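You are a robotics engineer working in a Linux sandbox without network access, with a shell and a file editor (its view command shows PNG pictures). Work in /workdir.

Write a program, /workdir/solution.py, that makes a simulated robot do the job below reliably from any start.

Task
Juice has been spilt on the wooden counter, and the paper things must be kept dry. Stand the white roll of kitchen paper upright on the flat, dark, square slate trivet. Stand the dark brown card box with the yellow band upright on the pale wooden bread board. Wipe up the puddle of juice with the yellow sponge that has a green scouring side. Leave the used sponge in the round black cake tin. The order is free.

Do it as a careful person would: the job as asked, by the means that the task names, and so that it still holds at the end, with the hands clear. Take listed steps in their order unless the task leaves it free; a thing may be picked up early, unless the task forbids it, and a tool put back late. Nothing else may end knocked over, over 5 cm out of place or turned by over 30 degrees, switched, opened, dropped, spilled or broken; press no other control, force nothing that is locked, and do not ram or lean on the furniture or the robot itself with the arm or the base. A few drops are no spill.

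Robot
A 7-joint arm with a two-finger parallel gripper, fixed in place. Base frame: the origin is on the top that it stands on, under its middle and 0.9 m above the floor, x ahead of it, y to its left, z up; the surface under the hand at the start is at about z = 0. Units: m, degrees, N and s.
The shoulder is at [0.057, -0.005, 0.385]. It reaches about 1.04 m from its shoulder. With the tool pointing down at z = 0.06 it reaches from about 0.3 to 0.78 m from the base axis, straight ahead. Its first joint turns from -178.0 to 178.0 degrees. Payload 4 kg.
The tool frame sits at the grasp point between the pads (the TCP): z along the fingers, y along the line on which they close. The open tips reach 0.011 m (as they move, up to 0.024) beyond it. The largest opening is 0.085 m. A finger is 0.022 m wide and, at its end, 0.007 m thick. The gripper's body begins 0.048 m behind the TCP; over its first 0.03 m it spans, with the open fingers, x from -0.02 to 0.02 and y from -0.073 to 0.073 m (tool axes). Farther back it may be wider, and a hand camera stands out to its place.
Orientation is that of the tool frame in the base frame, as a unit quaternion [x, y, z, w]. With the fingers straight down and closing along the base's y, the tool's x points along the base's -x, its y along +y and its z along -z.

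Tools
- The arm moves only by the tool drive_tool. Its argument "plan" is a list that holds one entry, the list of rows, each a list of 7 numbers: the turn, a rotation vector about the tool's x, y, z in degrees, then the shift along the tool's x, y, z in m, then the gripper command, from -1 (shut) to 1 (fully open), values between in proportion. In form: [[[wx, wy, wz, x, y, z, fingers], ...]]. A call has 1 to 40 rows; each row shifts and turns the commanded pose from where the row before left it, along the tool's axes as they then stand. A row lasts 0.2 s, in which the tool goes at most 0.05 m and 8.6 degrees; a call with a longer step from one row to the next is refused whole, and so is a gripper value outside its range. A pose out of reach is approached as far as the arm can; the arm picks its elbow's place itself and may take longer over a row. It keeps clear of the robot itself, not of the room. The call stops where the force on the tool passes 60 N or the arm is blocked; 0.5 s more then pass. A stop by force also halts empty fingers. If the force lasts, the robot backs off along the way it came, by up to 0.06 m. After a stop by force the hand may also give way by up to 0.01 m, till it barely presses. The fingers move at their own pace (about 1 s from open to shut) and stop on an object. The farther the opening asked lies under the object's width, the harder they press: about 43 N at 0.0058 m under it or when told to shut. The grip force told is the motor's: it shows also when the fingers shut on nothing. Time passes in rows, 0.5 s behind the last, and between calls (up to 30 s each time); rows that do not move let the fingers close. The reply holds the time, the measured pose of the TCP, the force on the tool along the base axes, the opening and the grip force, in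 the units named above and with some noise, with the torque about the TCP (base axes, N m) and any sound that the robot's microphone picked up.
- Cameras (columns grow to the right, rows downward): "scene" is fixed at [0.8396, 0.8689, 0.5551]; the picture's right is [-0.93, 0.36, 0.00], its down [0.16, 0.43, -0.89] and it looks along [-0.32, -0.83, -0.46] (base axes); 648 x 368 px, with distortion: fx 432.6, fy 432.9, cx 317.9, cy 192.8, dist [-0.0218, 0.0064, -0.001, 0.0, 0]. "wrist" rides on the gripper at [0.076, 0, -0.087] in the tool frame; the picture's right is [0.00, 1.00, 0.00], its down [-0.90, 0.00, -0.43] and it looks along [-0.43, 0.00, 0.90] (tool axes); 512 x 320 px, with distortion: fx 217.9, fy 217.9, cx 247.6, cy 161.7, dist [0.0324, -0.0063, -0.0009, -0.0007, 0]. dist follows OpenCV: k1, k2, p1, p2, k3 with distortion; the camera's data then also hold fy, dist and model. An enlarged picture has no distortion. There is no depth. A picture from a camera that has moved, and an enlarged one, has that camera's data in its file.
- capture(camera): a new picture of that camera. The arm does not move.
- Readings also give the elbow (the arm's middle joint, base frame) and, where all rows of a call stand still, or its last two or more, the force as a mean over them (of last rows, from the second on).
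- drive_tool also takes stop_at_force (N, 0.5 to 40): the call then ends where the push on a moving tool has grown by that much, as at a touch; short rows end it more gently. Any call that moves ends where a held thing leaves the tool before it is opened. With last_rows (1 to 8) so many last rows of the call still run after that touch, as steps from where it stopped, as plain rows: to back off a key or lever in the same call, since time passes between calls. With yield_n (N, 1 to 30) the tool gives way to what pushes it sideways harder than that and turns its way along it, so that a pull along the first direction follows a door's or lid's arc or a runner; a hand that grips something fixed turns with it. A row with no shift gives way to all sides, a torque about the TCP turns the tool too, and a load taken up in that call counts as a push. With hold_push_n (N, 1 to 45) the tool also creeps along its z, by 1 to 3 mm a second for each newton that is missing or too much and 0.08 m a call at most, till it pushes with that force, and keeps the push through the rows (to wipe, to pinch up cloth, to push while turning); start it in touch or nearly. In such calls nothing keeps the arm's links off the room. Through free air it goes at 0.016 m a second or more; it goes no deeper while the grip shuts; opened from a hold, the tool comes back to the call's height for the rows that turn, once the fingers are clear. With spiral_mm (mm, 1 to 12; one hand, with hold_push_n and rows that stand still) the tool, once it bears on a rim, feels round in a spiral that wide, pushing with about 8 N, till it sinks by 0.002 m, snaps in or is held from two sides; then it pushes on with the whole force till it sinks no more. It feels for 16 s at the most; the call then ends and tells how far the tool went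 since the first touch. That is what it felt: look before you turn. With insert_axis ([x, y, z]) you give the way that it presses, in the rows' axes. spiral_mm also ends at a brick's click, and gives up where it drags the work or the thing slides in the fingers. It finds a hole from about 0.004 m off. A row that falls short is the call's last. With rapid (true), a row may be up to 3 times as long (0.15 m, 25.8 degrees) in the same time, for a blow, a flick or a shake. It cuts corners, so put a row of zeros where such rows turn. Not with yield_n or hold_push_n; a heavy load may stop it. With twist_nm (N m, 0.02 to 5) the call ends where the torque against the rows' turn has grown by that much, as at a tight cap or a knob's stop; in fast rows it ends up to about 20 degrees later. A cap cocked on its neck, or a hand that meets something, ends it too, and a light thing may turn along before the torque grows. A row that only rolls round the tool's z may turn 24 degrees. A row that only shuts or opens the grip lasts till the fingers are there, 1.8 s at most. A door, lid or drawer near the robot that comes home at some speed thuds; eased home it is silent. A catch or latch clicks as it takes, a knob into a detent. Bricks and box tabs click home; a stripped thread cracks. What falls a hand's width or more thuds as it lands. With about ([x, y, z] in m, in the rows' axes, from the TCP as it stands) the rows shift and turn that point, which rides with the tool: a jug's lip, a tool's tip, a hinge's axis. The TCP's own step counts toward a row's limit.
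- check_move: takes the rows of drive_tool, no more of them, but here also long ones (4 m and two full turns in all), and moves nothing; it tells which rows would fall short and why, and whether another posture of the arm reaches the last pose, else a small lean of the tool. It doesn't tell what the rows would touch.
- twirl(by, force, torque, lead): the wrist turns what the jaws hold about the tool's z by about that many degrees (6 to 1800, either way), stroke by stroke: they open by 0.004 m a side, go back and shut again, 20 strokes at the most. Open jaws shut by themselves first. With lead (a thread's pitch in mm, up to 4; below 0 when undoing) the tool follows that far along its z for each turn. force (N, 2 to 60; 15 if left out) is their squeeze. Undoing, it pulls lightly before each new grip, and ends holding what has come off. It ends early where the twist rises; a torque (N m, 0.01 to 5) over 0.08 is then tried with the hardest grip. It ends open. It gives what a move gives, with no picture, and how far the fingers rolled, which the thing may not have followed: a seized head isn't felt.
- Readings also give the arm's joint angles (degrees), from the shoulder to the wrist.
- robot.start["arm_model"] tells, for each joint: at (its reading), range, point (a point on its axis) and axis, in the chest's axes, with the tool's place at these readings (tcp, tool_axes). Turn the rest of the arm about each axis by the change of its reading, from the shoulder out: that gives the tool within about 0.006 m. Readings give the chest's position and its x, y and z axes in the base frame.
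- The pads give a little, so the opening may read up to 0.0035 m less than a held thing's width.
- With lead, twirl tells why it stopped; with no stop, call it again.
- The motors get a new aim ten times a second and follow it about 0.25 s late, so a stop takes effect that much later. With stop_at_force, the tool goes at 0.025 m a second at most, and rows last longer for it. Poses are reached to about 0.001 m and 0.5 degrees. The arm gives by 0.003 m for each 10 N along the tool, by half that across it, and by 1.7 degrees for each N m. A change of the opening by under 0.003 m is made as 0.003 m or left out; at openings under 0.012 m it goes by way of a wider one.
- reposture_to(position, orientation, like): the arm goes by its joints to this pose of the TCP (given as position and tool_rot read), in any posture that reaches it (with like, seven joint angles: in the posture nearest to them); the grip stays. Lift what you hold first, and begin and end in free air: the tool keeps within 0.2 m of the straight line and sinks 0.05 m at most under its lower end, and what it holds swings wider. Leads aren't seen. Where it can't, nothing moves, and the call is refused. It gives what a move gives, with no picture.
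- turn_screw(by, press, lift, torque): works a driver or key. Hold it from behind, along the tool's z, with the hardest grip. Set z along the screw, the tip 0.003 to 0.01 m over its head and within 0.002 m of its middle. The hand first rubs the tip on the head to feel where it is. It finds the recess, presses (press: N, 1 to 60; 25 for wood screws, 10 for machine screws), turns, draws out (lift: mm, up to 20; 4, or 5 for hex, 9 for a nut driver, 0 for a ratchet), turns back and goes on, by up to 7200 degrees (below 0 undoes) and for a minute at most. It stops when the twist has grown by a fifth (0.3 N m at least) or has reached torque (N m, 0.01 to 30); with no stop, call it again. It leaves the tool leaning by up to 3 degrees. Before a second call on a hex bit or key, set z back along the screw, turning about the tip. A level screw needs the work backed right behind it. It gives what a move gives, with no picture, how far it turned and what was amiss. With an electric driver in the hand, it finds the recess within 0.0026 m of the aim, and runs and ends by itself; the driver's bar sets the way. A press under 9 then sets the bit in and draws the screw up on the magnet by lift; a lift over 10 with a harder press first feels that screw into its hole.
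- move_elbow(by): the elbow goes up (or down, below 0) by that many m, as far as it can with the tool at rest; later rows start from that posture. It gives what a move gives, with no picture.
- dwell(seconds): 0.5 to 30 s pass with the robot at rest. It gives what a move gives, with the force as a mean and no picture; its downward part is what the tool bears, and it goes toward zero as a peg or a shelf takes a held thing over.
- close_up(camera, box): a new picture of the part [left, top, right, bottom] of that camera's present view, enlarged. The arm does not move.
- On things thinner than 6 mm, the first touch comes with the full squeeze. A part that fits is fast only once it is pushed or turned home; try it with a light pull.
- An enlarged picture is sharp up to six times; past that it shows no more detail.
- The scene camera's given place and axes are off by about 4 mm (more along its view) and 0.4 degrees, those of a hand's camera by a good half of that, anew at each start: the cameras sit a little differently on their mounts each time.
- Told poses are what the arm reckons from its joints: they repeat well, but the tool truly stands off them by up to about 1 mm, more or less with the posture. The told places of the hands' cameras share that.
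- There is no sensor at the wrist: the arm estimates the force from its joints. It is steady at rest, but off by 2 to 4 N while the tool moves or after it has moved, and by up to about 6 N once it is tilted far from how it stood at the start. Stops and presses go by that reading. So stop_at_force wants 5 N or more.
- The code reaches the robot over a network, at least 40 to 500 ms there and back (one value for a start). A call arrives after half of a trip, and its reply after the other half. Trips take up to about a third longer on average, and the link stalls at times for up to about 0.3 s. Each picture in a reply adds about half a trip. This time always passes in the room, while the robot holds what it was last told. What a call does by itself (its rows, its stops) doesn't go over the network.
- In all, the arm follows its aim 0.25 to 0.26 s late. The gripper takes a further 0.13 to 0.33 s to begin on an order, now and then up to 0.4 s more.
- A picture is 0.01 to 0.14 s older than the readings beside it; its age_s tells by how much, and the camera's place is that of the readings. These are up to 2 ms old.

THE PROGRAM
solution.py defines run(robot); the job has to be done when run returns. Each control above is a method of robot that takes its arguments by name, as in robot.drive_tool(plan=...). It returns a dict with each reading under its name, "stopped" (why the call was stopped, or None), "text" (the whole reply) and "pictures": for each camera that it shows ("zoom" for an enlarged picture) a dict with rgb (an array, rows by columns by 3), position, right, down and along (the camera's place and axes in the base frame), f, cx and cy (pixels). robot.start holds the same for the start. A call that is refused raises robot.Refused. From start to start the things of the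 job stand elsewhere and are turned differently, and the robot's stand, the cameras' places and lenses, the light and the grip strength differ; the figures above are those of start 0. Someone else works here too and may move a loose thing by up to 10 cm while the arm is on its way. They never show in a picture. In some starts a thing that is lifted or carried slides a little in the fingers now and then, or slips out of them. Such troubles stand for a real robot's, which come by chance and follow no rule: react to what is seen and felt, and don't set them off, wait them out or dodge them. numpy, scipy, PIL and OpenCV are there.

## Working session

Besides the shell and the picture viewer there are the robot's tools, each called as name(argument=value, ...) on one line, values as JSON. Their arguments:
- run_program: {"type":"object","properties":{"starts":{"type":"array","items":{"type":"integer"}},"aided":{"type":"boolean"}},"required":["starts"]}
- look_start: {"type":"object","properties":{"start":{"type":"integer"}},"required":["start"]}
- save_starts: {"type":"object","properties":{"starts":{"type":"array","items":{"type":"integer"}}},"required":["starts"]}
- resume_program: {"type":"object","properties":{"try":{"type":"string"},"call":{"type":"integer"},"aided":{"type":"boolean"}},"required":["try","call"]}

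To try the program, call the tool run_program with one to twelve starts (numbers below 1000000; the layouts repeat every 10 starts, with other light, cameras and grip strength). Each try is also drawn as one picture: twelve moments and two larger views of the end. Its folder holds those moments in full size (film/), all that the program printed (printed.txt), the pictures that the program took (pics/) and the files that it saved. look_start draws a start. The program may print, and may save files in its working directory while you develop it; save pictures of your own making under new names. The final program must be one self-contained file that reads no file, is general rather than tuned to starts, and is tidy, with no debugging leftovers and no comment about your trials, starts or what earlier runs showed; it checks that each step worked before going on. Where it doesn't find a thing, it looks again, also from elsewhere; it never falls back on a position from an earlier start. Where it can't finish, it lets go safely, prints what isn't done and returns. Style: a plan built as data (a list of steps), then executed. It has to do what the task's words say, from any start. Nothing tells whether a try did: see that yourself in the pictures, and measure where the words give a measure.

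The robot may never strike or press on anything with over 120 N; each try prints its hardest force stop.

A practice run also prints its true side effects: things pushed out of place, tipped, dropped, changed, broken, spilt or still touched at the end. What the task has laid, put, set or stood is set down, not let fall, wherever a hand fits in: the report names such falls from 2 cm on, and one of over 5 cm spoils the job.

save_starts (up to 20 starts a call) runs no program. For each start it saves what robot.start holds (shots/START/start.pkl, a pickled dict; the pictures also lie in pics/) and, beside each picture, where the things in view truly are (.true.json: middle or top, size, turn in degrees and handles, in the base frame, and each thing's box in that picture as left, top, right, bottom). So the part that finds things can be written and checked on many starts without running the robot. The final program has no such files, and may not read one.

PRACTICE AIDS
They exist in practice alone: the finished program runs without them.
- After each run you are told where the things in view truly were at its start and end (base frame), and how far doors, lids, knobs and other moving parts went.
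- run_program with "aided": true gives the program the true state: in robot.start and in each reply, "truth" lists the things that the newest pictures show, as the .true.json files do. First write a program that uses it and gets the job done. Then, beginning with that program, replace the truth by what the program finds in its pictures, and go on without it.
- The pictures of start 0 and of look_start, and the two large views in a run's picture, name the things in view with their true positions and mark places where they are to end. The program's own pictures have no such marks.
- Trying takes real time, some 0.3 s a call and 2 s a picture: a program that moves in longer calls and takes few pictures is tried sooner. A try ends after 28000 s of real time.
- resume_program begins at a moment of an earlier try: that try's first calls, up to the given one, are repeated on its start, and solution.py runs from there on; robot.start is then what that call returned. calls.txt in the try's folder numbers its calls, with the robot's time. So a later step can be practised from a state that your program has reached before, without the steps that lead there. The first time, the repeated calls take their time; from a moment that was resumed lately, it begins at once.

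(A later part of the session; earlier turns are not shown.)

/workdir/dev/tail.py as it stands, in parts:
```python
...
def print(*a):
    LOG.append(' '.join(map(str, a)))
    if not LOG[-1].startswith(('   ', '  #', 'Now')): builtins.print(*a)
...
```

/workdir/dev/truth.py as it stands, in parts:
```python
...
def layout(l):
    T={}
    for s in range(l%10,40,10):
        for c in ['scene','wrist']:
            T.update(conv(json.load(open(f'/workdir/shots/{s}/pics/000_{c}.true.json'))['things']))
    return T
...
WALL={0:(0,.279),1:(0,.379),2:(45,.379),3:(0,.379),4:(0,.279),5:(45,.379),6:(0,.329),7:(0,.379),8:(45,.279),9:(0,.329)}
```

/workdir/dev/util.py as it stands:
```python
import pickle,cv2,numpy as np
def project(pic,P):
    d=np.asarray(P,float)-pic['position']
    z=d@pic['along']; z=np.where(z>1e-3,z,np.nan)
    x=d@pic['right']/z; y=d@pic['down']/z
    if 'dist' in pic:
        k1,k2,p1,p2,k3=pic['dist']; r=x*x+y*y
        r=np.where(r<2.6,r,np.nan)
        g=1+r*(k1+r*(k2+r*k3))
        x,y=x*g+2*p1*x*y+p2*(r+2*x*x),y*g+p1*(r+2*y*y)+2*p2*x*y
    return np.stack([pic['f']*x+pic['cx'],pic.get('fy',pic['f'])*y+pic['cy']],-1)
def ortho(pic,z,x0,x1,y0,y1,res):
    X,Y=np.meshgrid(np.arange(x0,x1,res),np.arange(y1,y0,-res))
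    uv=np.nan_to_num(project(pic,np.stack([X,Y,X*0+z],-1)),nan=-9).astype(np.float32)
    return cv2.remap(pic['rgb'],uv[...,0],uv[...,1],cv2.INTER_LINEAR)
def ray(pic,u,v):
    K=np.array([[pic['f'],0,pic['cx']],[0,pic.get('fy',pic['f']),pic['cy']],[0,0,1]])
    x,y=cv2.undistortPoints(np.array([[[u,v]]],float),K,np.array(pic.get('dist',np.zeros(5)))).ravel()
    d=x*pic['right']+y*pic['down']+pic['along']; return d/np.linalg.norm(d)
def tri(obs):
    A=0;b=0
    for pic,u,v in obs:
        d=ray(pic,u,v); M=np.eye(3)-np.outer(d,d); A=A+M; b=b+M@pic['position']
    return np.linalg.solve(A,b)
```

```bash
cd /workdir && sed -n 800,1300p dev/src.py
```

```text
    def settings_aside(self, load, near, next_grip=None):
        """Ways to stand the load on the bare counter near a place, where it can be taken again with the next grip."""
        shape, counter = KINDS[load.name].shape, self.world.counter
        spots = self.world.cells[::2, :-8:2].reshape(-1, 2)
        things = [shape.at(spot, bearing(spot - ARM_AXIS), 0.0) for spot in spots]
        poses = np.array([(next_grip or load.grip).pose(thing) for thing in things])
        gaps = self.clearance(poses, HANDLING[load.name].opening, load._replace(grip=next_grip or load.grip))
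        for thing, gap, good in zip(things, gaps, strain(poses) + strain(poses - np.c_[0.015 * heading(poses[:, 3]), np.zeros((len(poses), 3))]) == 0):
            if good and gap > 0.01:
                yield self.setting(load, thing, np.linalg.norm(thing.xy - near) + 15 * max(0.0, self.ROOMY - gap))

    def wipes(self, load):
        """Hover, then strokes to and fro across the juice with the sponge's long side leading."""
        shape, juice = KINDS[load.name].shape, self.world.juice
        for yaw, way in product(bearing(juice.mean(0) - ARM_AXIS) + np.arange(-150, 151, 15.0), (1, -1)):
            local = turned(juice, -yaw)
            middle, half = (local.max(0) + local.min(0)) / 2, np.ptp(local, axis=0) / 2
            spread = max(0.0, half[0] + 0.018 - shape.length / 2)
            lanes = np.linspace(-spread, spread, 2 + int(spread / 0.02))
            corners = [(lane, way * (-1) ** index * end * (half[1] + 0.02)) for index, lane in enumerate(lanes) for end in (-1, 1)]
            poses = [load.grip.pose(shape.at(turned(middle + corner, yaw), yaw, 0.0)) for corner in corners]
            yield Option(self.awkwardness(poses[0]), np.array([raised(poses[0], 0.035), *poses, raised(poses[-1], 0.035)]), load.grip)

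    def viewpoints(self, xy, tilt):
        """Poses from which the hand camera sees a place past whatever the fingers hold."""
        for yaw in bearing(xy - ARM_AXIS) + np.arange(-150, 151, 15.0):
            pose = np.r_[xy, 0.0, yaw, tilt]
            pose[:3] -= attitude(pose).apply([0.076, 0, 0.29])
            yield Option(self.awkwardness(pose), pose[None])


# ---------------------------------------------------------------- doing

# Views of the counter, as (along it, out from the wall, height, turn from facing the room, tilt).
# The second round is for what the first one misses.
SURVEYS = (((0.39, 0.31, 0.45, 0, 6), (0.36, 0.17, 0.43, 0, 0), (0.55, 0.17, 0.42, 0, 0), (0.58, 0.32, 0.43, 0, 6), (0.74, 0.39, 0.40, -80, 35)),
           ((0.57, 0.43, 0.42, 0, 0), (0.47, 0.24, 0.49, 0, 0), (0.40, 0.43, 0.45, 0, 0), (0.30, 0.40, 0.29, 0, 0)))


class Job:
    """The robot's skills."""

    def __init__(self, robot):
        self.arm = Arm(robot)
        self.load = None
        self.world = self.planner = None

    def view(self):
        picture = self.arm.photograph()
        state = self.arm.state
        hulls = finger_hulls(self.arm.opening) + ([self.load.points(0.005)] if self.load else [])
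        return View(picture, [Rotation.from_quat(state['tool_rot']).apply(hull) + state['position'] for hull in hulls])

    def get_bearings(self):
        """Rises, finds the wall, swings clear of it, takes up a good posture and looks over the counter."""
        arm = self.arm
        views = [View(arm.robot.start['pictures']['scene'])]
        arm.go([raised(arm.pose, max(0.0, 0.46 - arm.pose[2]))])
        views.append(self.view())
        counter, pose = find_counter(views), arm.pose
        side = np.sign(turned(pose[:2] - ARM_AXIS, 90) @ counter.normal)
        swing = [pose]
        while counter.from_wall(swing[-1]) < 0.28 and len(swing) < 15:
            swing.append(np.r_[ARM_AXIS + turned(swing[-1][:2] - ARM_AXIS, 5 * side), pose[2], swing[-1][3] + 5 * side, pose[4]])
        arm.go(swing)
        arm.straighten(np.r_[swing[-1][:3], bearing(counter.normal), 0.0])
        views = []
        for spot in SURVEYS[0]:
            arm.go([self.survey_pose(counter, *spot)])
            views.append(self.view())
            counter = find_counter(views)
        self.world = World(views)
        self.planner = Planner(arm, self.world)
        self.take_in(views)

    @staticmethod
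    def survey_pose(counter, along, out, z, turn, tilt):
        return np.r_[counter.point(along, out), z, bearing(counter.normal) + turn, tilt]

    def take_in(self, views):
        for name in KINDS:
            self.world.locate(name, views, everywhere=True)
        for name in HANDLING:
            thing = self.world.things.get(name)
            if thing and thing.z != self.world.foot_at(thing.xy):
                self.world.locate(name, views, everywhere=False)
        self.world.map_clutter(views)
        self.world.map_juice(views)

    def survey(self):
        """Looks over the whole counter with an empty hand, and from further places if something is missing."""
        views = []
        for spots in SURVEYS:
            poses = [self.survey_pose(self.world.counter, *spot) for spot in spots]
            if np.linalg.norm(poses[-1][:2] - self.arm.pose[:2]) < np.linalg.norm(poses[0][:2] - self.arm.pose[:2]):
                poses.reverse()
            for pose in poses:
                try:
                    self.travel([Option(0.0, pose[None])])
                except NoWay:
                    continue
                if abs(self.arm.joints[2]) > np.radians(10) and pose[2] > 0.38:
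                    self.arm.straighten(pose)
                if self.arm.aim != FULL_OPENING:
                    self.arm.grip(FULL_OPENING)
                views.append(self.view())
            self.take_in(views or [self.view()])
            if len(self.world.things) == len(KINDS) and self.world.spill is not None:
                break

    def look(self, target=None):
        """Follows all things that the hand camera sees now; tells how far the target has moved."""
        before, views = target and self.world.thing(target), [self.view()]
        for name in KINDS:
            if not (self.load and name == self.load.name) and not self.world.locate(name, views, everywhere=False) and name == target:
                raise Trouble(f'the {name} is no longer where it was')
        if target:
            after = self.world.thing(target)
            turn = 0.0 if after.round else nearest_angle(after.yaw, before.yaw, 90) - before.yaw
            return np.linalg.norm(after.xy - before.xy) + abs(np.radians(turn)) * after.length / 2
        return views

    def travel(self, options, **conditions):
        """Goes to the first pose of the best of the options."""
        option, way = self.planner.choose(options, self.arm.opening, self.load, **conditions)
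        self.arm.go(way, *((0.02, 4.0) if self.load else ()))
        self.check_hold()
        return option

    def check_hold(self):
        if self.load and not HANDLING[self.load.name].widths[0] < self.arm.opening < HANDLING[self.load.name].widths[1]:
            raise Trouble(f'the {self.load.name} is not properly in the fingers')

    def pick(self, name, onward, touching=()):
        """Takes a thing with a grip that also suits one of the options that onward gives for the load."""
        arm, handling = self.arm, HANDLING[name]
        arm.grip(handling.opening)
        for _ in range(4):
            later = {grip[:4]: reachable(onward(Load(name, grip))) for grip in handling.grips}
            grips = [grip._replace(cost=grip.cost + later[grip[:4]][0].cost) for grip in handling.grips if later[grip[:4]]]

            def leads_on(option, joints):
                try:
                    return self.planner.choose(later[option.grip[:4]], handling.widths[1], Load(name, option.grip), touching, option.poses[-1], joints)
                except NoWay:
                    return False

            option = self.travel(self.planner.grasps(name, grips), touching=(name,), accept=leads_on)
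            if self.look(name) < 0.015:
                break
        else:
            raise Trouble(f'the {name} keeps moving')
        thing, yaw = self.world.thing(name), option.poses[0, 3]
        grasp = option.grip.pose(thing.at(thing.xy, yaw if thing.round else nearest_angle(thing.yaw, yaw, 180)))
        arm.go([raised(grasp, handling.standoff)], step=0.02)
        arm.go([grasp], step=0.005, stop_at_force=8)
        arm.grip(handling.squeeze)
        self.load = Load(name, option.grip)
        self.check_hold()
        arm.go([self.planner.lift(grasp, thing.z)], step=0.008)
        self.check_hold()
        del self.world.things[name]

    def place(self, settings, support=None):
        """Stands the load down in the best of the settings, after a last look at the support."""
        touching = () if support is None or self.world.thing(support).hollow else (support,)
        for _ in range(4):
            option = self.travel(settings(self.load), touching=touching)
            if support is None or self.look(support) < 0.012:
                return self.set_down(option.poses[1])
        raise Trouble(f'the {support} keeps moving')

    def set_down(self, pose):
        """Lowers the load till it touches, lets go and frees the fingers."""
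        arm, (name, grip) = self.arm, self.load
        handling = HANDLING[name]
        if arm.pose[2] > pose[2] + 0.03:
            arm.move([raised(pose, 0.025)], step=0.005, stop_at_force=8)
        arm.move([raised(pose, -0.008)], step=0.004, stop_at_force=6)
        pose = arm.pose
        debug('touch', pose)
        if pose[2] - grip.up - self.world.foot_at(pose[:2]) > 0.028:
            raise Trouble(f'the {name} has met something on its way down')
        if handling.sink:
            arm.grip(arm.opening + 0.01)
            arm.aim = handling.opening
            arm.move([raised(pose, -handling.sink)], step=0.002)
        arm.grip(handling.opening)
        self.load = None
        xy = pose[:2] - turned(np.array([grip.along, grip.across]), pose[3])
        self.world.things[name] = KINDS[name].shape.at(xy, pose[3], self.world.foot_at(xy))
        arm.move([raised(pose, handling.standoff)], step=0.01)

    def stand_on(self, name, support):
        """Puts a thing on or in a support; if no one grip suits both places, it is first stood where one does."""
        def settings(load):
            return self.planner.settings_on(load, support)

        if not (self.load and self.load.name == name):
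            self.free_hand()
            try:
                self.pick(name, settings, (support,))
            except NoWay:
                self.restand(name, settings)
                self.pick(name, settings, (support,))
        self.place(settings, support)
        self.survey()

    def restand(self, name, settings):
        """Stands a thing where it can be taken with the grip that suits the settings best."""
        suited = [(grip.cost + option.cost, grip) for grip in HANDLING[name].grips for option in reachable(settings(Load(name, grip)))[:1]]
        if not suited:
            raise NoWay(f'the place for the {name} is out of reach')
        near = self.world.thing(name).xy

        def aside(load):
            return self.planner.settings_aside(load, near, min(suited)[1])

        self.pick(name, aside)
        self.place(aside)

    def wipe(self):
        """Wipes across the juice with the sponge, looks, and goes over what is left."""
        arm, world = self.arm, self.world
        if world.spill is None:
            raise Trouble('no puddle is to be seen')
        if not (self.load and self.load.name == 'sponge'):
            self.free_hand()
            self.pick('sponge', self.planner.wipes)
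        for _ in range(4):
            hover, *strokes, _ = self.travel(self.planner.wipes(self.load)).poses
            arm.move([raised(strokes[0], -0.012)], step=0.004, stop_at_force=6)
            debug('wipe touch', arm.pose, arm.state['contact_force'])
            stopped = arm.move([raised(pose, arm.pose[2] - pose[2]) for pose in strokes[1:]], step=0.012, hold_push_n=8)
            debug('wiped', arm.pose, arm.state['contact_force'])
            if stopped:
                raise Trouble(f'the wiping was stopped: {stopped}')
            arm.move([raised(arm.pose, 0.04)], step=0.01)
            self.travel(self.planner.viewpoints(world.fine_cells[world.spill].mean(0), self.load.grip.tilt))
            world.map_juice(self.look())
            if self.is_dry():
                return

    def is_dry(self):
        return self.world.spill is not None and self.world.wet.sum() * World.JUICE_CELL ** 2 < 1e-4

    def stands_on(self, name, support):
        things = self.world.things
        return name in things and support in things and things[support].sideways(things[name].skin()).max() < 0.006

    def free_hand(self):
        """Stands whatever is held on a dry and free spot nearby."""
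        if self.load:
            near = self.arm.pose[:2]
            self.place(lambda load: self.planner.settings_aside(load, near))

    def recover(self):
        """Lets go safely, rises and looks over the counter anew."""
        arm = self.arm
        if self.load and arm.opening > HANDLING[self.load.name].widths[0]:
            self.free_hand()
        elif self.load:
            arm.grip(HANDLING[self.load.name].opening)
            self.load = None
        if arm.pose[2] < 0.3:
            arm.move([raised(arm.pose, 0.05)], step=0.01)
        self.survey()


class Step(NamedTuple):
    title: str
    act: Callable
    is_done: Callable
    arguments: tuple = ()


PLAN = [
    Step('stand the kitchen roll on the trivet', Job.stand_on, Job.stands_on, ('roll', 'trivet')),
    Step('stand the box on the bread board', Job.stand_on, Job.stands_on, ('box', 'board')),
    Step('wipe up the juice with the sponge', Job.wipe, Job.is_dry),
    Step('leave the sponge in the cake tin', Job.stand_on, Job.stands_on, ('sponge', 'tin')),
]
ROUNDS, TRIES = 3, 2


def run(robot):
    job = Job(robot)
    try:
        job.get_bearings()
        for _, step, _ in product(range(ROUNDS), PLAN, range(TRIES)):
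            if step.is_done(job, *step.arguments):
                continue
            print(f'Now: {step.title}')
            try:
                step.act(job, *step.arguments)
            except (Trouble, robot.Refused) as trouble:
                print(f'  Trouble: {trouble}')
                job.recover()
        job.free_hand()
    except (Trouble, robot.Refused) as trouble:
        print(f'Stopped: {trouble}')
    undone = [step.title for step in PLAN if job.world is None or not step.is_done(job, *step.arguments)]
    print('Not done: ' + '; '.join(undone) if undone else 'All done.')


def debug(*what):
    pass
```

```bash
cd /workdir && cat dev/fake.py dev/tail.py dev/build.sh dev/truth.py
```

```text
"""offline planner test: kinematic robot, true world"""
import sys,time,pickle; sys.path.insert(0,'dev')
import numpy as np, src as S, truth as TR
from scipy.spatial.transform import Rotation as Rot
np.set_printoptions(precision=3,suppress=True,linewidth=200)
TOAST={0:0.811,1:0.911,3:0.911,4:0.861,6:0.911,7:1.011,9:0.961,2:1.011,5:1.011,8:0.911}
class Robot:
    class Refused(Exception): pass
    def __init__(s,l):
        s.start=pickle.load(open(f'shots/{l}/start.pkl','rb')); s.k=S.Arm(s); s.q=np.radians(s.start['joint angles']); s.p=np.array(s.start['position']); s.R=Rot.from_quat(s.start['tool_rot']); s.op=0.085; s.log=[]; s.rows=0; s.width=0
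    def st(s,stopped=None): return {'position':s.p.tolist(),'tool_rot':s.R.as_quat().tolist(),'joint angles':np.degrees(s.q).tolist(),'opening':s.op,'stopped':stopped,'contact_force':[0,0,0]}
    def drive_tool(s,plan,**kw):
        rows=plan[0]; assert 0<len(rows)<=40
        if kw.get('stop_at_force')==6: rows=rows[:-2]
        for r in rows:
            assert np.linalg.norm(r[:3])<=8.6 and np.linalg.norm(r[3:6])<=.05,r
            s.p=s.p+s.R.apply(r[3:6]); s.R=s.R*Rot.from_rotvec(r[:3],degrees=True); y,pt,_=s.R.as_euler('ZYX',degrees=True)
            q=s.k.inverse(s.q,np.r_[s.p,y,-pt]); assert q is not None,('unreach',s.p); s.q=q; s.log.append(np.degrees(q)); s.rows+=1
            w=(r[6]+1)*0.0425; s.op=max(w,s.width) if w<0.046 else w
        return s.st()
    def reposture_to(s,position,orientation,like):
        s.p=np.array(position); s.R=Rot.from_quat(orientation); s.q=np.radians(like); return s.st()
def scene(l,rng,jit):
    T=TR.layout(l); a,d=TR.WALL[l]; n=S.heading(a+90.); w=S.World.__new__(S.World); w.counter=S.Counter(n,-d,0.535-d)
    w.cells,w.fine_cells=w.counter.cells(.01),w.counter.cells(.003); w.things={k:S.KINDS[k].shape.at(T[k][:2],T[k][2]) for k in S.KINDS}
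    pc=w.things['roll'].xy+0.14*n; w.spill=np.linalg.norm(w.fine_cells-pc,axis=-1)<0.042; w.wet=w.spill.copy()
    to=S.Prism(.33,.17,.19).at(S.heading(a*1.)*TOAST[l]+n*(0.179-d),a); w.clutter=S.cKDTree(w.cells[to.sideways(w.cells)<-0.01])
    for k in jit:
        for _ in range(300):
            t=w.things[k]; c=t.at(t.xy+S.heading(rng.uniform(0,360))*rng.uniform(.03,.1),t.yaw+(rng.uniform(0,180) if k in('box','sponge') else rng.uniform(-15,15))); P=c.skin()
            if w.distance(P,(k,)).min()>.012 and w.counter.from_wall(P).max()<.535+.03*(k=='board') and c.sideways(w.juice).min()>0.02 and all(c.sideways(o.skin()).min()>.012 for m,o in w.things.items() if m!=k) and np.linalg.norm(c.xy-S.ARM_AXIS)>.26: w.things[k]=c; break
    return w
def trial(l,seed,jit,verbose=False):
    rng=np.random.default_rng(seed); r=Robot(l); w=scene(l,rng,jit); ev=[]
    S.debug=(lambda *a: print('   ',*[str(x).replace('\n','') for x in a])) if verbose else (lambda *a:None)
    S.print=lambda m: (ev.append(m) if not m.startswith('Now') else None, verbose and print(m))
    class J(S.Job):
        def view(s): return None
        def take_in(s,v): pass
        def look(s,target=None): return 0.0
        def get_bearings(s):
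            s.world=w; s.planner=S.Planner(s.arm,w); s.arm.straighten(s.survey_pose(w.counter,*S.SURVEYS[0][-1])); w.map_juice=lambda v: w.wet.fill(False)
        def pick(s,name,*a):
            r.width={'roll':.03,'box':.045,'sponge':.047}[name]; base.pick(s,name,*a); ev.append('%s%d'%(name[0],s.load.grip.tilt))
        def set_down(s,pose):
            r.width=0; base.set_down(s,pose)
    base=JOB; S.Job=J; S.PLAN=[p._replace(act=getattr(J,p.act.__name__)) for p in PLAN]
    t=time.time()
    if verbose: print({k:(v.xy.round(3),round(v.yaw)) for k,v in w.things.items()})
    S.run(r); L=np.array(r.log); T=w.things
    off=[round(np.linalg.norm(T[a].xy-T[b].xy)*1000) if a in T else None for a,b in(('roll','trivet'),('box','board'),('sponge','tin'))]
    print(l,seed,' '.join(e[:60] for e in ev),off,'q2min %.0f q3 %.0f q5 %.0f q7 %.0f'%(L[:,1].min(),*np.abs(L[:,[2,4,6]]).max(0)),'rows',r.rows,'%.0fs'%(time.time()-t),flush=True)
JOB,PLAN=S.Job,S.PLAN
if __name__=='__main__':
    if sys.argv[1]=='base':
        for l in range(10): trial(l,0,[])
    elif sys.argv[1]=='one': trial(int(sys.argv[2]),int(sys.argv[3]),list(S.KINDS) if int(sys.argv[3]) else [],True)
    else:
        for seed in range(int(sys.argv[1]),int(sys.argv[2])):
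            for l in range(10): trial(l,seed,list(S.KINDS))


# ======== development only
import pickle, time
np.set_printoptions(precision=3, suppress=True, linewidth=200)
REC = dict(views=[], juice=[], calls=[])
import builtins
LOG = []
def print(*a):
    LOG.append(' '.join(map(str, a)))
    if not LOG[-1].startswith(('   ', '  #', 'Now')): builtins.print(*a)
def debug(*what):
    if what[0] == 'juice':
        REC['juice'].append((len(REC['views']), what[1].astype(np.float16), what[2])); return
    if what[0] == 'locate':
        f = what[3]; print('    locate %s %.2f (%.2f)' % (*what[1:3], what[4]), None if f is None else np.array([f.x, f.y, f.z, f.yaw])); return
    print('   ', *[str(w).replace('\n', '') for w in what])
class Spy:
    def __init__(s, robot): s.r = robot; s.start = robot.start; s.Refused = robot.Refused; s.n = 0; s.last = robot.start
    def __getattr__(s, name):
        def call(**kw):
            t = getattr(s.r, name)(**kw); s.n += 1
            if name != 'capture':
                REC['calls'].append((name, kw, {k: s.last[k] for k in ('position', 'tool_rot', 'joint angles')}, {k: t[k] for k in ('position', 'tool_rot', 'joint angles', 'stopped')})); s.last = t
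                extra = [l for l in t['text'].split('\n') if l.split(':')[0] not in ('clock', 'position', 'tool_rot', 'contact_force', 'mean force', 'torque', 'opening', 'grip_force', 'joint angles', 'elbow', 'chest position', 'chest axes', 'truth') and 'joints allow' not in l]
                print('  #%d %s t=%.0f' % (s.n, name[:5], t['clock']), t['position'], t['joint angles'], 'F', t['contact_force'], 'op', t['opening'], t['grip_force'], (t['stopped'] or '')[:70], ' '.join(l for l in extra if l != t['stopped'])[:200])
            else:
                print('  #%d picture %d' % (s.n, len(REC['views'])), [(x['name'][-5:], x['centre'], x.get('yaw'), x.get('tilt')) for x in t.get('truth', []) if x['name'] in ('kitchen roll', 'chicory box', 'sponge')])
                REC['views'].append(dict(name=str(len(REC['views'])), pic=t['pictures']['wrist'], truth=t.get('truth'), load=(JOB[0].load and (JOB[0].load.name, tuple(JOB[0].load.grip))),
                                         st={k: v for k, v in s.last.items() if k not in ('pictures', 'truth')}))
            return t
        return call
JOB = []
_init = Job.__init__
def _init2(self, robot): _init(self, robot); JOB.append(self)
Job.__init__ = _init2
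_run = run
def run(robot):
    t = time.process_time()
    try:
        _run(Spy(robot))
    finally:
        print('cpu %.0f' % (time.process_time() - t))
        open('log.txt', 'w').write('\n'.join(LOG))
        pickle.dump(REC, open('survey.pkl', 'wb'))
cd /workdir; cat dev/src.py dev/tail.py > solution.py; python -c "import solution"
import json,pickle,numpy as np,cv2
from util import *
NAMES={'kitchen roll':'roll','trivet':'trivet','chicory box':'box','bread board':'board','sponge':'sponge','cake tin':'tin'}
def conv(things):
    o={}
    for t in things:
        if t['name'] in NAMES:
            yaw=t.get('yaw')
            if 'corners' in t:
                c=np.array(t['corners'])[:,:2]; e=[c[1]-c[0],c[2]-c[1]]; e=max(e,key=np.linalg.norm); yaw=np.degrees(np.arctan2(e[1],e[0]))
            o[NAMES[t['name']]]=(t['centre'][0],t['centre'][1],yaw,t['centre'][2],t.get('tilt',0))
    return o
def layout(l):
    T={}
    for s in range(l%10,40,10):
        for c in ['scene','wrist']:
            T.update(conv(json.load(open(f'/workdir/shots/{s}/pics/000_{c}.true.json'))['things']))
    return T
# wall angle, distance of the wall from the origin
WALL={0:(0,.279),1:(0,.379),2:(45,.379),3:(0,.379),4:(0,.279),5:(45,.379),6:(0,.329),7:(0,.379),8:(45,.279),9:(0,.329)}
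```

```bash
cd /workdir && timeout 120 python dev/fake.py one 5 0 2>&1 | cut -c1-260 | head -70
```

```text
{'roll': (array([0.595, 0.441]), -47), 'box': (array([0.571, 0.156]), -13), 'tin': (array([0.402, 0.055]), 126), 'sponge': (array([0.169, 0.236]), 165), 'board': (array([0.606, 0.722]), -142), 'trivet': (array([0.711, 0.32 ]), 144)}
Now: stand the kitchen roll on the trivet
    choose 16 0.489117673522513 [  0.569   0.415   0.296 135.      0.   ] Grip(along=0, across=0.037, up=0.262, tilt=0.0, cost=np.float64(0.4412122520859959)) [[  0.545   0.561   0.4    55.     35.   ] [  0.557   0.488   0.371  95.     17.5  ] [  0.569   0.415
    choose 51 0.4412122520859959 [  0.664   0.301   0.315 116.176   0.   ] Grip(along=0, across=0.037, up=0.262, tilt=0.0, cost=0.0) [[  0.569   0.415   0.296 135.      0.   ] [  0.616   0.358   0.295 125.588   0.   ] [  0.664   0.301   0.294 116.176   0.   ] 
    choose 51 0.4412122520859959 [  0.664   0.301   0.315 116.176   0.   ] Grip(along=0, across=0.037, up=0.262, tilt=0.0, cost=np.float64(0.4412122520859959)) [[  0.569   0.415   0.296 135.      0.   ] [  0.616   0.358   0.295 125.588   0.   ] [  0.664   0.30
    touch [  0.664   0.301   0.27  116.176  -0.   ]
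    choose 1 0.0 [ 0.545  0.561  0.4   55.    35.   ] None [[  0.664   0.301   0.335 116.176   0.   ] [  0.605   0.431   0.368  85.588  17.5  ] [  0.545   0.561   0.4    55.     35.   ] [  0.545   0.561   0.4    55.     35.   ]]
    choose 1 0.0 [  0.482   0.398   0.43  135.      6.   ] None [[  0.545   0.561   0.4    55.     35.   ] [  0.514   0.48    0.415  95.     20.5  ] [  0.482   0.398   0.43  135.      6.   ] [  0.482   0.398   0.43  135.      6.   ]]
    choose 1 0.0 [  0.567   0.271   0.42  135.      0.   ] None [[  0.482   0.398   0.43  135.      6.   ] [  0.524   0.335   0.425 135.      3.   ] [  0.567   0.271   0.42  135.      0.   ] [  0.567   0.271   0.42  135.      0.   ]]
    choose 1 0.0 [  0.432   0.137   0.43  135.      0.   ] None [[  0.567   0.271   0.42  135.      0.   ] [  0.5     0.204   0.425 135.      0.   ] [  0.432   0.137   0.43  135.      0.   ] [  0.432   0.137   0.43  135.      0.   ]]
    choose 1 0.0 [  0.355   0.257   0.45  135.      6.   ] None [[  0.432   0.137   0.43  135.      0.   ] [  0.393   0.197   0.44  135.      3.   ] [  0.355   0.257   0.45  135.      6.   ] [  0.355   0.257   0.45  135.      6.   ]]
Now: stand the box on the bread board
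    choose 3 0.7069976165934369 [  0.541   0.163   0.168 -13.     35.   ] Grip(along=-0.031, across=0, up=0.134, tilt=35, cost=np.float64(0.43209776300021996)) [[  0.355   0.257   0.45  135.      6.   ] [  0.448   0.21    0.397  61.     20.5  ] [  0.541   0.16
    choose 200 0.08209776300022001 [ 0.587  0.697  0.213 52.902 35.   ] Grip(along=-0.031, across=0, up=0.134, tilt=35, cost=0.35) None
    choose 200 0.182779498143194 [ 0.579  0.691  0.213 52.902 35.   ] Grip(along=-0.031, across=0, up=0.134, tilt=35, cost=0.35) None
    choose 200 0.215234485127825 [ 0.581  0.705  0.213 52.902 35.   ] Grip(along=-0.031, across=0, up=0.134, tilt=35, cost=0.35) None
    choose 200 0.2152493889425121 [ 0.593  0.689  0.213 52.902 35.   ] Grip(along=-0.031, across=0, up=0.134, tilt=35, cost=0.35) None
    choose 200 0.2560155220352664 [ 0.586  0.683  0.213 52.902 35.   ] Grip(along=-0.031, across=0, up=0.134, tilt=35, cost=0.35) None
    choose 200 0.25736359562931455 [ 0.573  0.699  0.213 52.902 35.   ] Grip(along=-0.031, across=0, up=0.134, tilt=35, cost=0.35) None
    choose 200 0.25990286508486454 [ 0.574  0.697  0.213 37.902 35.   ] Grip(along=-0.031, across=0, up=0.134, tilt=35, cost=0.35) None
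    choose 200 0.2802024724891871 [ 0.582  0.703  0.213 37.902 35.   ] Grip(along=-0.031, across=0, up=0.134, tilt=35, cost=0.35) None
    choose 3 0.8782400690112323 [  0.541   0.163   0.168 -13.     48.   ] Grip(along=-0.031, across=0, up=0.134, tilt=48, cost=np.float64(0.56209776300022)) None
    choose 3 1.6389046503250515 [  0.552   0.16    0.168 -13.     20.   ] Grip(along=-0.02, across=0, up=0.134, tilt=20, cost=np.float64(1.413194690823817)) [[  0.355   0.257   0.45  135.      6.   ] [  0.453   0.209   0.397  61.     13.   ] [  0.552   0.16   
    choose 27 1.2790405403601361 [ 0.545  0.655  0.213 52.902 20.   ] Grip(along=-0.02, across=0, up=0.134, tilt=20, cost=0.2) None
    choose 27 1.28821398530354 [ 0.551  0.647  0.213 52.902 20.   ] Grip(along=-0.02, across=0, up=0.134, tilt=20, cost=0.2) None
    choose 27 1.2916283579172325 [ 0.539  0.663  0.213 52.902 20.   ] Grip(along=-0.02, across=0, up=0.134, tilt=20, cost=0.2) None
    choose 27 1.3578413306512904 [ 0.533  0.671  0.213 52.902 20.   ] Grip(along=-0.02, across=0, up=0.134, tilt=20, cost=0.2) None
    choose 27 1.3730206271409586 [ 0.541  0.659  0.213 37.902 20.   ] Grip(along=-0.02, across=0, up=0.134, tilt=20, cost=0.2) None
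    choose 27 1.3917774285061415 [ 0.549  0.652  0.213 67.902 20.   ] Grip(along=-0.02, across=0, up=0.134, tilt=20, cost=0.2) None
    choose 27 1.4100038388625418 [ 0.547  0.651  0.213 37.902 20.   ] Grip(along=-0.02, across=0, up=0.134, tilt=20, cost=0.2) None
    choose 27 1.4300156376986846 [ 0.554  0.643  0.213 37.902 20.   ] Grip(along=-0.02, across=0, up=0.134, tilt=20, cost=0.2) None
    choose 4 0.46288655925355815 [  0.571   0.156   0.166 167.      0.   ] Grip(along=0, across=0, up=0.132, tilt=0.0, cost=np.float64(0.13913513592469853)) [[  0.355   0.257   0.45  135.      6.   ] [  0.463   0.206   0.396 151.      3.   ] [  0.571   0.156  
    choose 114 0.20330162121142828 [ 0.56   0.193  0.197 21.155  0.   ] Grip(along=0, across=0, up=0.132, tilt=0.0, cost=0.0) [[  0.571   0.156   0.166 167.      0.   ] [  0.565   0.175   0.161  94.078   0.   ] [  0.56    0.193   0.156  21.155   0.   ] [  0.56
    choose 114 0.20330162121142828 [ 0.56   0.193  0.197 21.155  0.   ] Grip(along=0, across=0, up=0.132, tilt=0.0, cost=np.float64(0.13913513592469853)) [[  0.571   0.156   0.166 167.      0.   ] [  0.565   0.175   0.161  94.078   0.   ] [  0.56    0.193   0.
    touch [ 0.56   0.193  0.132 21.155 -0.   ]
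    choose 3 0.5459425649455778 [ 0.531  0.182  0.168 21.155 35.   ] Grip(along=-0.031, across=0, up=0.134, tilt=35, cost=np.float64(0.43209776300021996)) None
    choose 3 0.6759425649455779 [ 0.531  0.182  0.168 21.155 48.   ] Grip(along=-0.031, across=0, up=0.134, tilt=48, cost=np.float64(0.56209776300022)) None
    choose 3 1.527039492769175 [ 0.541  0.186  0.168 21.155 20.   ] Grip(along=-0.02, across=0, up=0.134, tilt=20, cost=np.float64(1.413194690823817)) [[ 0.56   0.193  0.307 21.155  0.   ] [ 0.55   0.19   0.307 21.155 10.   ] [ 0.541  0.186  0.307 21.155 20.  
    choose 27 1.2790405403601361 [ 0.545  0.655  0.213 52.902 20.   ] Grip(along=-0.02, across=0, up=0.134, tilt=20, cost=0.2) None
    choose 27 1.28821398530354 [ 0.551  0.647  0.213 52.902 20.   ] Grip(along=-0.02, across=0, up=0.134, tilt=20, cost=0.2) None
    choose 27 1.2916283579172325 [ 0.539  0.663  0.213 52.902 20.   ] Grip(along=-0.02, across=0, up=0.134, tilt=20, cost=0.2) None
    choose 27 1.3578413306512904 [ 0.533  0.671  0.213 52.902 20.   ] Grip(along=-0.02, across=0, up=0.134, tilt=20, cost=0.2) None
    choose 27 1.3730206271409586 [ 0.541  0.659  0.213 37.902 20.   ] Grip(along=-0.02, across=0, up=0.134, tilt=20, cost=0.2) None
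    choose 27 1.3917774285061415 [ 0.549  0.652  0.213 67.902 20.   ] Grip(along=-0.02, across=0, up=0.134, tilt=20, cost=0.2) None
    choose 27 1.4100038388625418 [ 0.547  0.651  0.213 37.902 20.   ] Grip(along=-0.02, across=0, up=0.134, tilt=20, cost=0.2) None
    choose 27 1.4300156376986846 [ 0.554  0.643  0.213 37.902 20.   ] Grip(along=-0.02, across=0, up=0.134, tilt=20, cost=0.2) None
  Trouble: there is no clear way within reach
    choose 1 0.0 [  0.355   0.257   0.45  135.      6.   ] None [[  0.56    0.193   0.317  21.155   0.   ] [  0.457   0.225   0.384  78.078   3.   ] [  0.355   0.257   0.45  135.      6.   ] [  0.355   0.257   0.45  135.      6.   ]]
    choose 1 0.0 [  0.432   0.137   0.43  135.      0.   ] None [[  0.355   0.257   0.45  135.      6.   ] [  0.393   0.197   0.44  135.      3.   ] [  0.432   0.137   0.43  135.      0.   ] [  0.432   0.137   0.43  135.      0.   ]]
    choose 1 0.0 [  0.567   0.271   0.42  135.      0.   ] None [[  0.432   0.137   0.43  135.      0.   ] [  0.5     0.204   0.425 135.      0.   ] [  0.567   0.271   0.42  135.      0.   ] [  0.567   0.271   0.42  135.      0.   ]]
    choose 1 0.0 [  0.482   0.398   0.43  135.      6.   ] None [[  0.567   0.271   0.42  135.      0.   ] [  0.524   0.335   0.425 135.      3.   ] [  0.482   0.398   0.43  135.      6.   ] [  0.482   0.398   0.43  135.      6.   ]]
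    choose 1 0.0 [ 0.545  0.561  0.4   55.    35.   ] None [[  0.482   0.398   0.43  135.      6.   ] [  0.514   0.48    0.415  95.     20.5  ] [  0.545   0.561   0.4    55.     35.   ] [  0.545   0.561   0.4    55.     35.   ]]
Now: stand the box on the bread board
    choose 3 0.5459425649455778 [ 0.531  0.182  0.168 21.155 35.   ] Grip(along=-0.031, across=0, up=0.134, tilt=35, cost=np.float64(0.43209776300021996)) [[ 0.545  0.561  0.4   55.    35.   ] [ 0.538  0.372  0.372 38.078 35.   ] [ 0.531  0.182  0.344 21.155 3
    choose 200 0.08209776300022001 [ 0.587  0.697  0.213 52.902 35.   ] Grip(along=-0.031, across=0, up=0.134, tilt=35, cost=0.35) None
    choose 200 0.182779498143194 [ 0.579  0.691  0.213 52.902 35.   ] Grip(along=-0.031, across=0, up=0.134, tilt=35, cost=0.35) None
    choose 200 0.215234485127825 [ 0.581  0.705  0.213 52.902 35.   ] Grip(along=-0.031, across=0, up=0.134, tilt=35, cost=0.35) None
    choose 200 0.2152493889425121 [ 0.593  0.689  0.213 52.902 35.   ] Grip(along=-0.031, across=0, up=0.134, tilt=35, cost=0.35) None
    choose 200 0.2560155220352664 [ 0.586  0.683  0.213 52.902 35.   ] Grip(along=-0.031, across=0, up=0.134, tilt=35, cost=0.35) None
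    choose 200 0.25736359562931455 [ 0.573  0.699  0.213 52.902 35.   ] Grip(along=-0.031, across=0, up=0.134, tilt=35, cost=0.35) None
    choose 200 0.25990286508486454 [ 0.574  0.697  0.213 37.902 35.   ] Grip(along=-0.031, across=0, up=0.134, tilt=35, cost=0.35) None
    choose 200 0.2802024724891871 [ 0.582  0.703  0.213 37.902 35.   ] Grip(along=-0.031, across=0, up=0.134, tilt=35, cost=0.35) None
    choose 3 0.6759425649455779 [ 0.531  0.182  0.168 21.155 48.   ] Grip(along=-0.031, across=0, up=0.134, tilt=48, cost=np.float64(0.56209776300022)) [[ 0.545  0.561  0.4   55.    35.   ] [ 0.538  0.372  0.372 38.078 41.5  ] [ 0.531  0.182  0.344 21.155 48. 
    choose 200 0.08209776300022001 [ 0.587  0.697  0.213 52.902 48.   ] Grip(along=-0.031, across=0, up=0.134, tilt=48, cost=0.48) None
    choose 200 0.1793813542651638 [ 0.582  0.703  0.213 37.902 48.   ] Grip(along=-0.031, across=0, up=0.134, tilt=48, cost=0.48) None
    choose 200 0.1829813100253611 [ 0.595  0.703  0.213 52.902 48.   ] Grip(along=-0.031, across=0, up=0.134, tilt=48, cost=0.48) None
    choose 200 0.1830010620646604 [ 0.579  0.691  0.213 52.902 48.   ] Grip(along=-0.031, across=0, up=0.134, tilt=48, cost=0.48) None
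    choose 200 0.21277595635939525 [ 0.594  0.693  0.213 67.902 48.   ] Grip(along=-0.031, across=0, up=0.134, tilt=48, cost=0.48) None
    choose 200 0.21605540352224112 [ 0.581  0.705  0.213 52.902 48.   ] Grip(along=-0.031, across=0, up=0.134, tilt=48, cost=0.48) None
    choose 200 0.21607515107670153 [ 0.593  0.689  0.213 52.902 48.   ] Grip(along=-0.031, across=0, up=0.134, tilt=48, cost=0.48) None
```

View /workdir/shots/5/pics/000_scene.png

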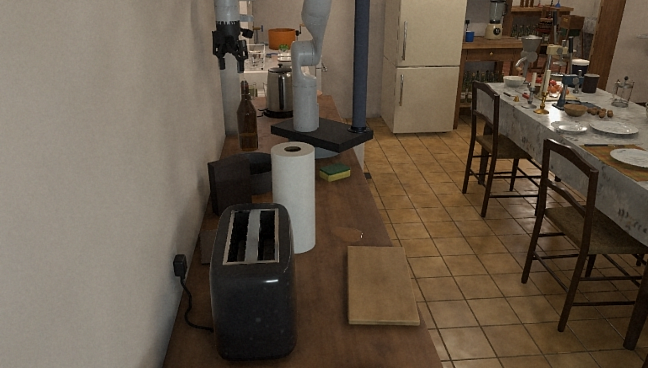

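```bash
cd /workdir && python -c "
import sys; sys.path.insert(0,'dev')
import truth as T, numpy as np
for l in range(10):
    print(l, T.WALL[l], {k:np.round([x if x is not None else 0 for x in v[:3]],3).tolist() for k,v in T.layout(l).items()})
"; ls runs/012_start5 runs/012_start5/film
```

```text
0 (0, 0.279) {'roll': [0.504, 0.0, 180.0], 'trivet': [0.52, -0.17, 180.0], 'box': [0.253, 0.151, 89.0], 'board': [0.776, 0.165, 169.0], 'sponge': [0.341, 0.133, 109.654], 'tin': [0.3, -0.17, -180.0]}
1 (0, 0.379) {'roll': [0.573, -0.092, -160.0], 'trivet': [0.62, -0.27, 180.0], 'box': [0.459, -0.131, 92.0], 'board': [0.951, 0.072, -179.0], 'sponge': [0.435, 0.08, 3.857], 'tin': [0.284, -0.139, 2.0]}
2 (45, 0.379) {'roll': [0.568, 0.427, -135.0], 'trivet': [0.7, 0.318, -135.0], 'box': [0.296, 0.225, -57.0], 'board': [0.676, 0.675, -138.0], 'sponge': [0.426, 0.34, 116.281], 'tin': [0.379, -0.003, -128.0]}
3 (0, 0.379) {'roll': [0.604, -0.1, 180.0], 'trivet': [0.559, -0.284, -172.0], 'box': [0.45, 0.049, 46.0], 'board': [0.922, 0.056, -21.0], 'sponge': [0.29, 0.059, 86.186], 'tin': [0.259, -0.206, 119.0]}
4 (0, 0.279) {'roll': [0.537, -0.005, 11.0], 'trivet': [0.57, -0.17, 180.0], 'box': [0.344, 0.025, 142.0], 'board': [0.862, 0.135, -27.0], 'sponge': [0.413, 0.16, 38.66], 'tin': [0.35, -0.17, -180.0]}
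5 (45, 0.379) {'roll': [0.595, 0.441, -47.0], 'trivet': [0.711, 0.32, 144.0], 'box': [0.571, 0.156, -13.0], 'board': [0.606, 0.722, -142.0], 'sponge': [0.169, 0.236, 165.192], 'tin': [0.402, 0.055, 126.0]}
6 (0, 0.329) {'roll': [0.604, -0.05, 180.0], 'trivet': [0.642, -0.218, 93.0], 'box': [0.297, -0.024, -94.0], 'board': [0.846, 0.094, 157.0], 'sponge': [0.41, 0.01, 53.13], 'tin': [0.4, -0.22, 180.0]}
7 (0, 0.379) {'roll': [0.704, -0.1, 180.0], 'trivet': [0.72, -0.27, 180.0], 'box': [0.319, -0.067, 117.0], 'board': [1.037, 0.061, -12.0], 'sponge': [0.453, -0.066, 70.346], 'tin': [0.5, -0.27, 180.0]}
8 (45, 0.279) {'roll': [0.414, 0.44, 137.0], 'trivet': [0.559, 0.318, -135.0], 'box': [0.245, 0.388, -56.0], 'board': [0.528, 0.797, -139.0], 'sponge': [0.079, 0.264, 65.714], 'tin': [0.403, 0.163, -135.0]}
9 (0, 0.329) {'roll': [0.63, -0.037, 6.0], 'trivet': [0.67, -0.22, 180.0], 'box': [0.52, -0.245, 121.0], 'board': [0.97, 0.104, -180.0], 'sponge': [0.399, 0.162, 147.724], 'tin': [0.333, -0.126, 2.0]}
runs/012_start5:
calls.txt
film
film.png
pics
printed.txt
solution.py
survey.pkl

runs/012_start5/film:
00_0s.png
01_37s.png
02_56s.png
03_68s.png
04_104s.png
05_136s.png
06_161s.png
07_197s.png
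08_235s.png
09_262s.png
10_312s.png
11_360s.png
```

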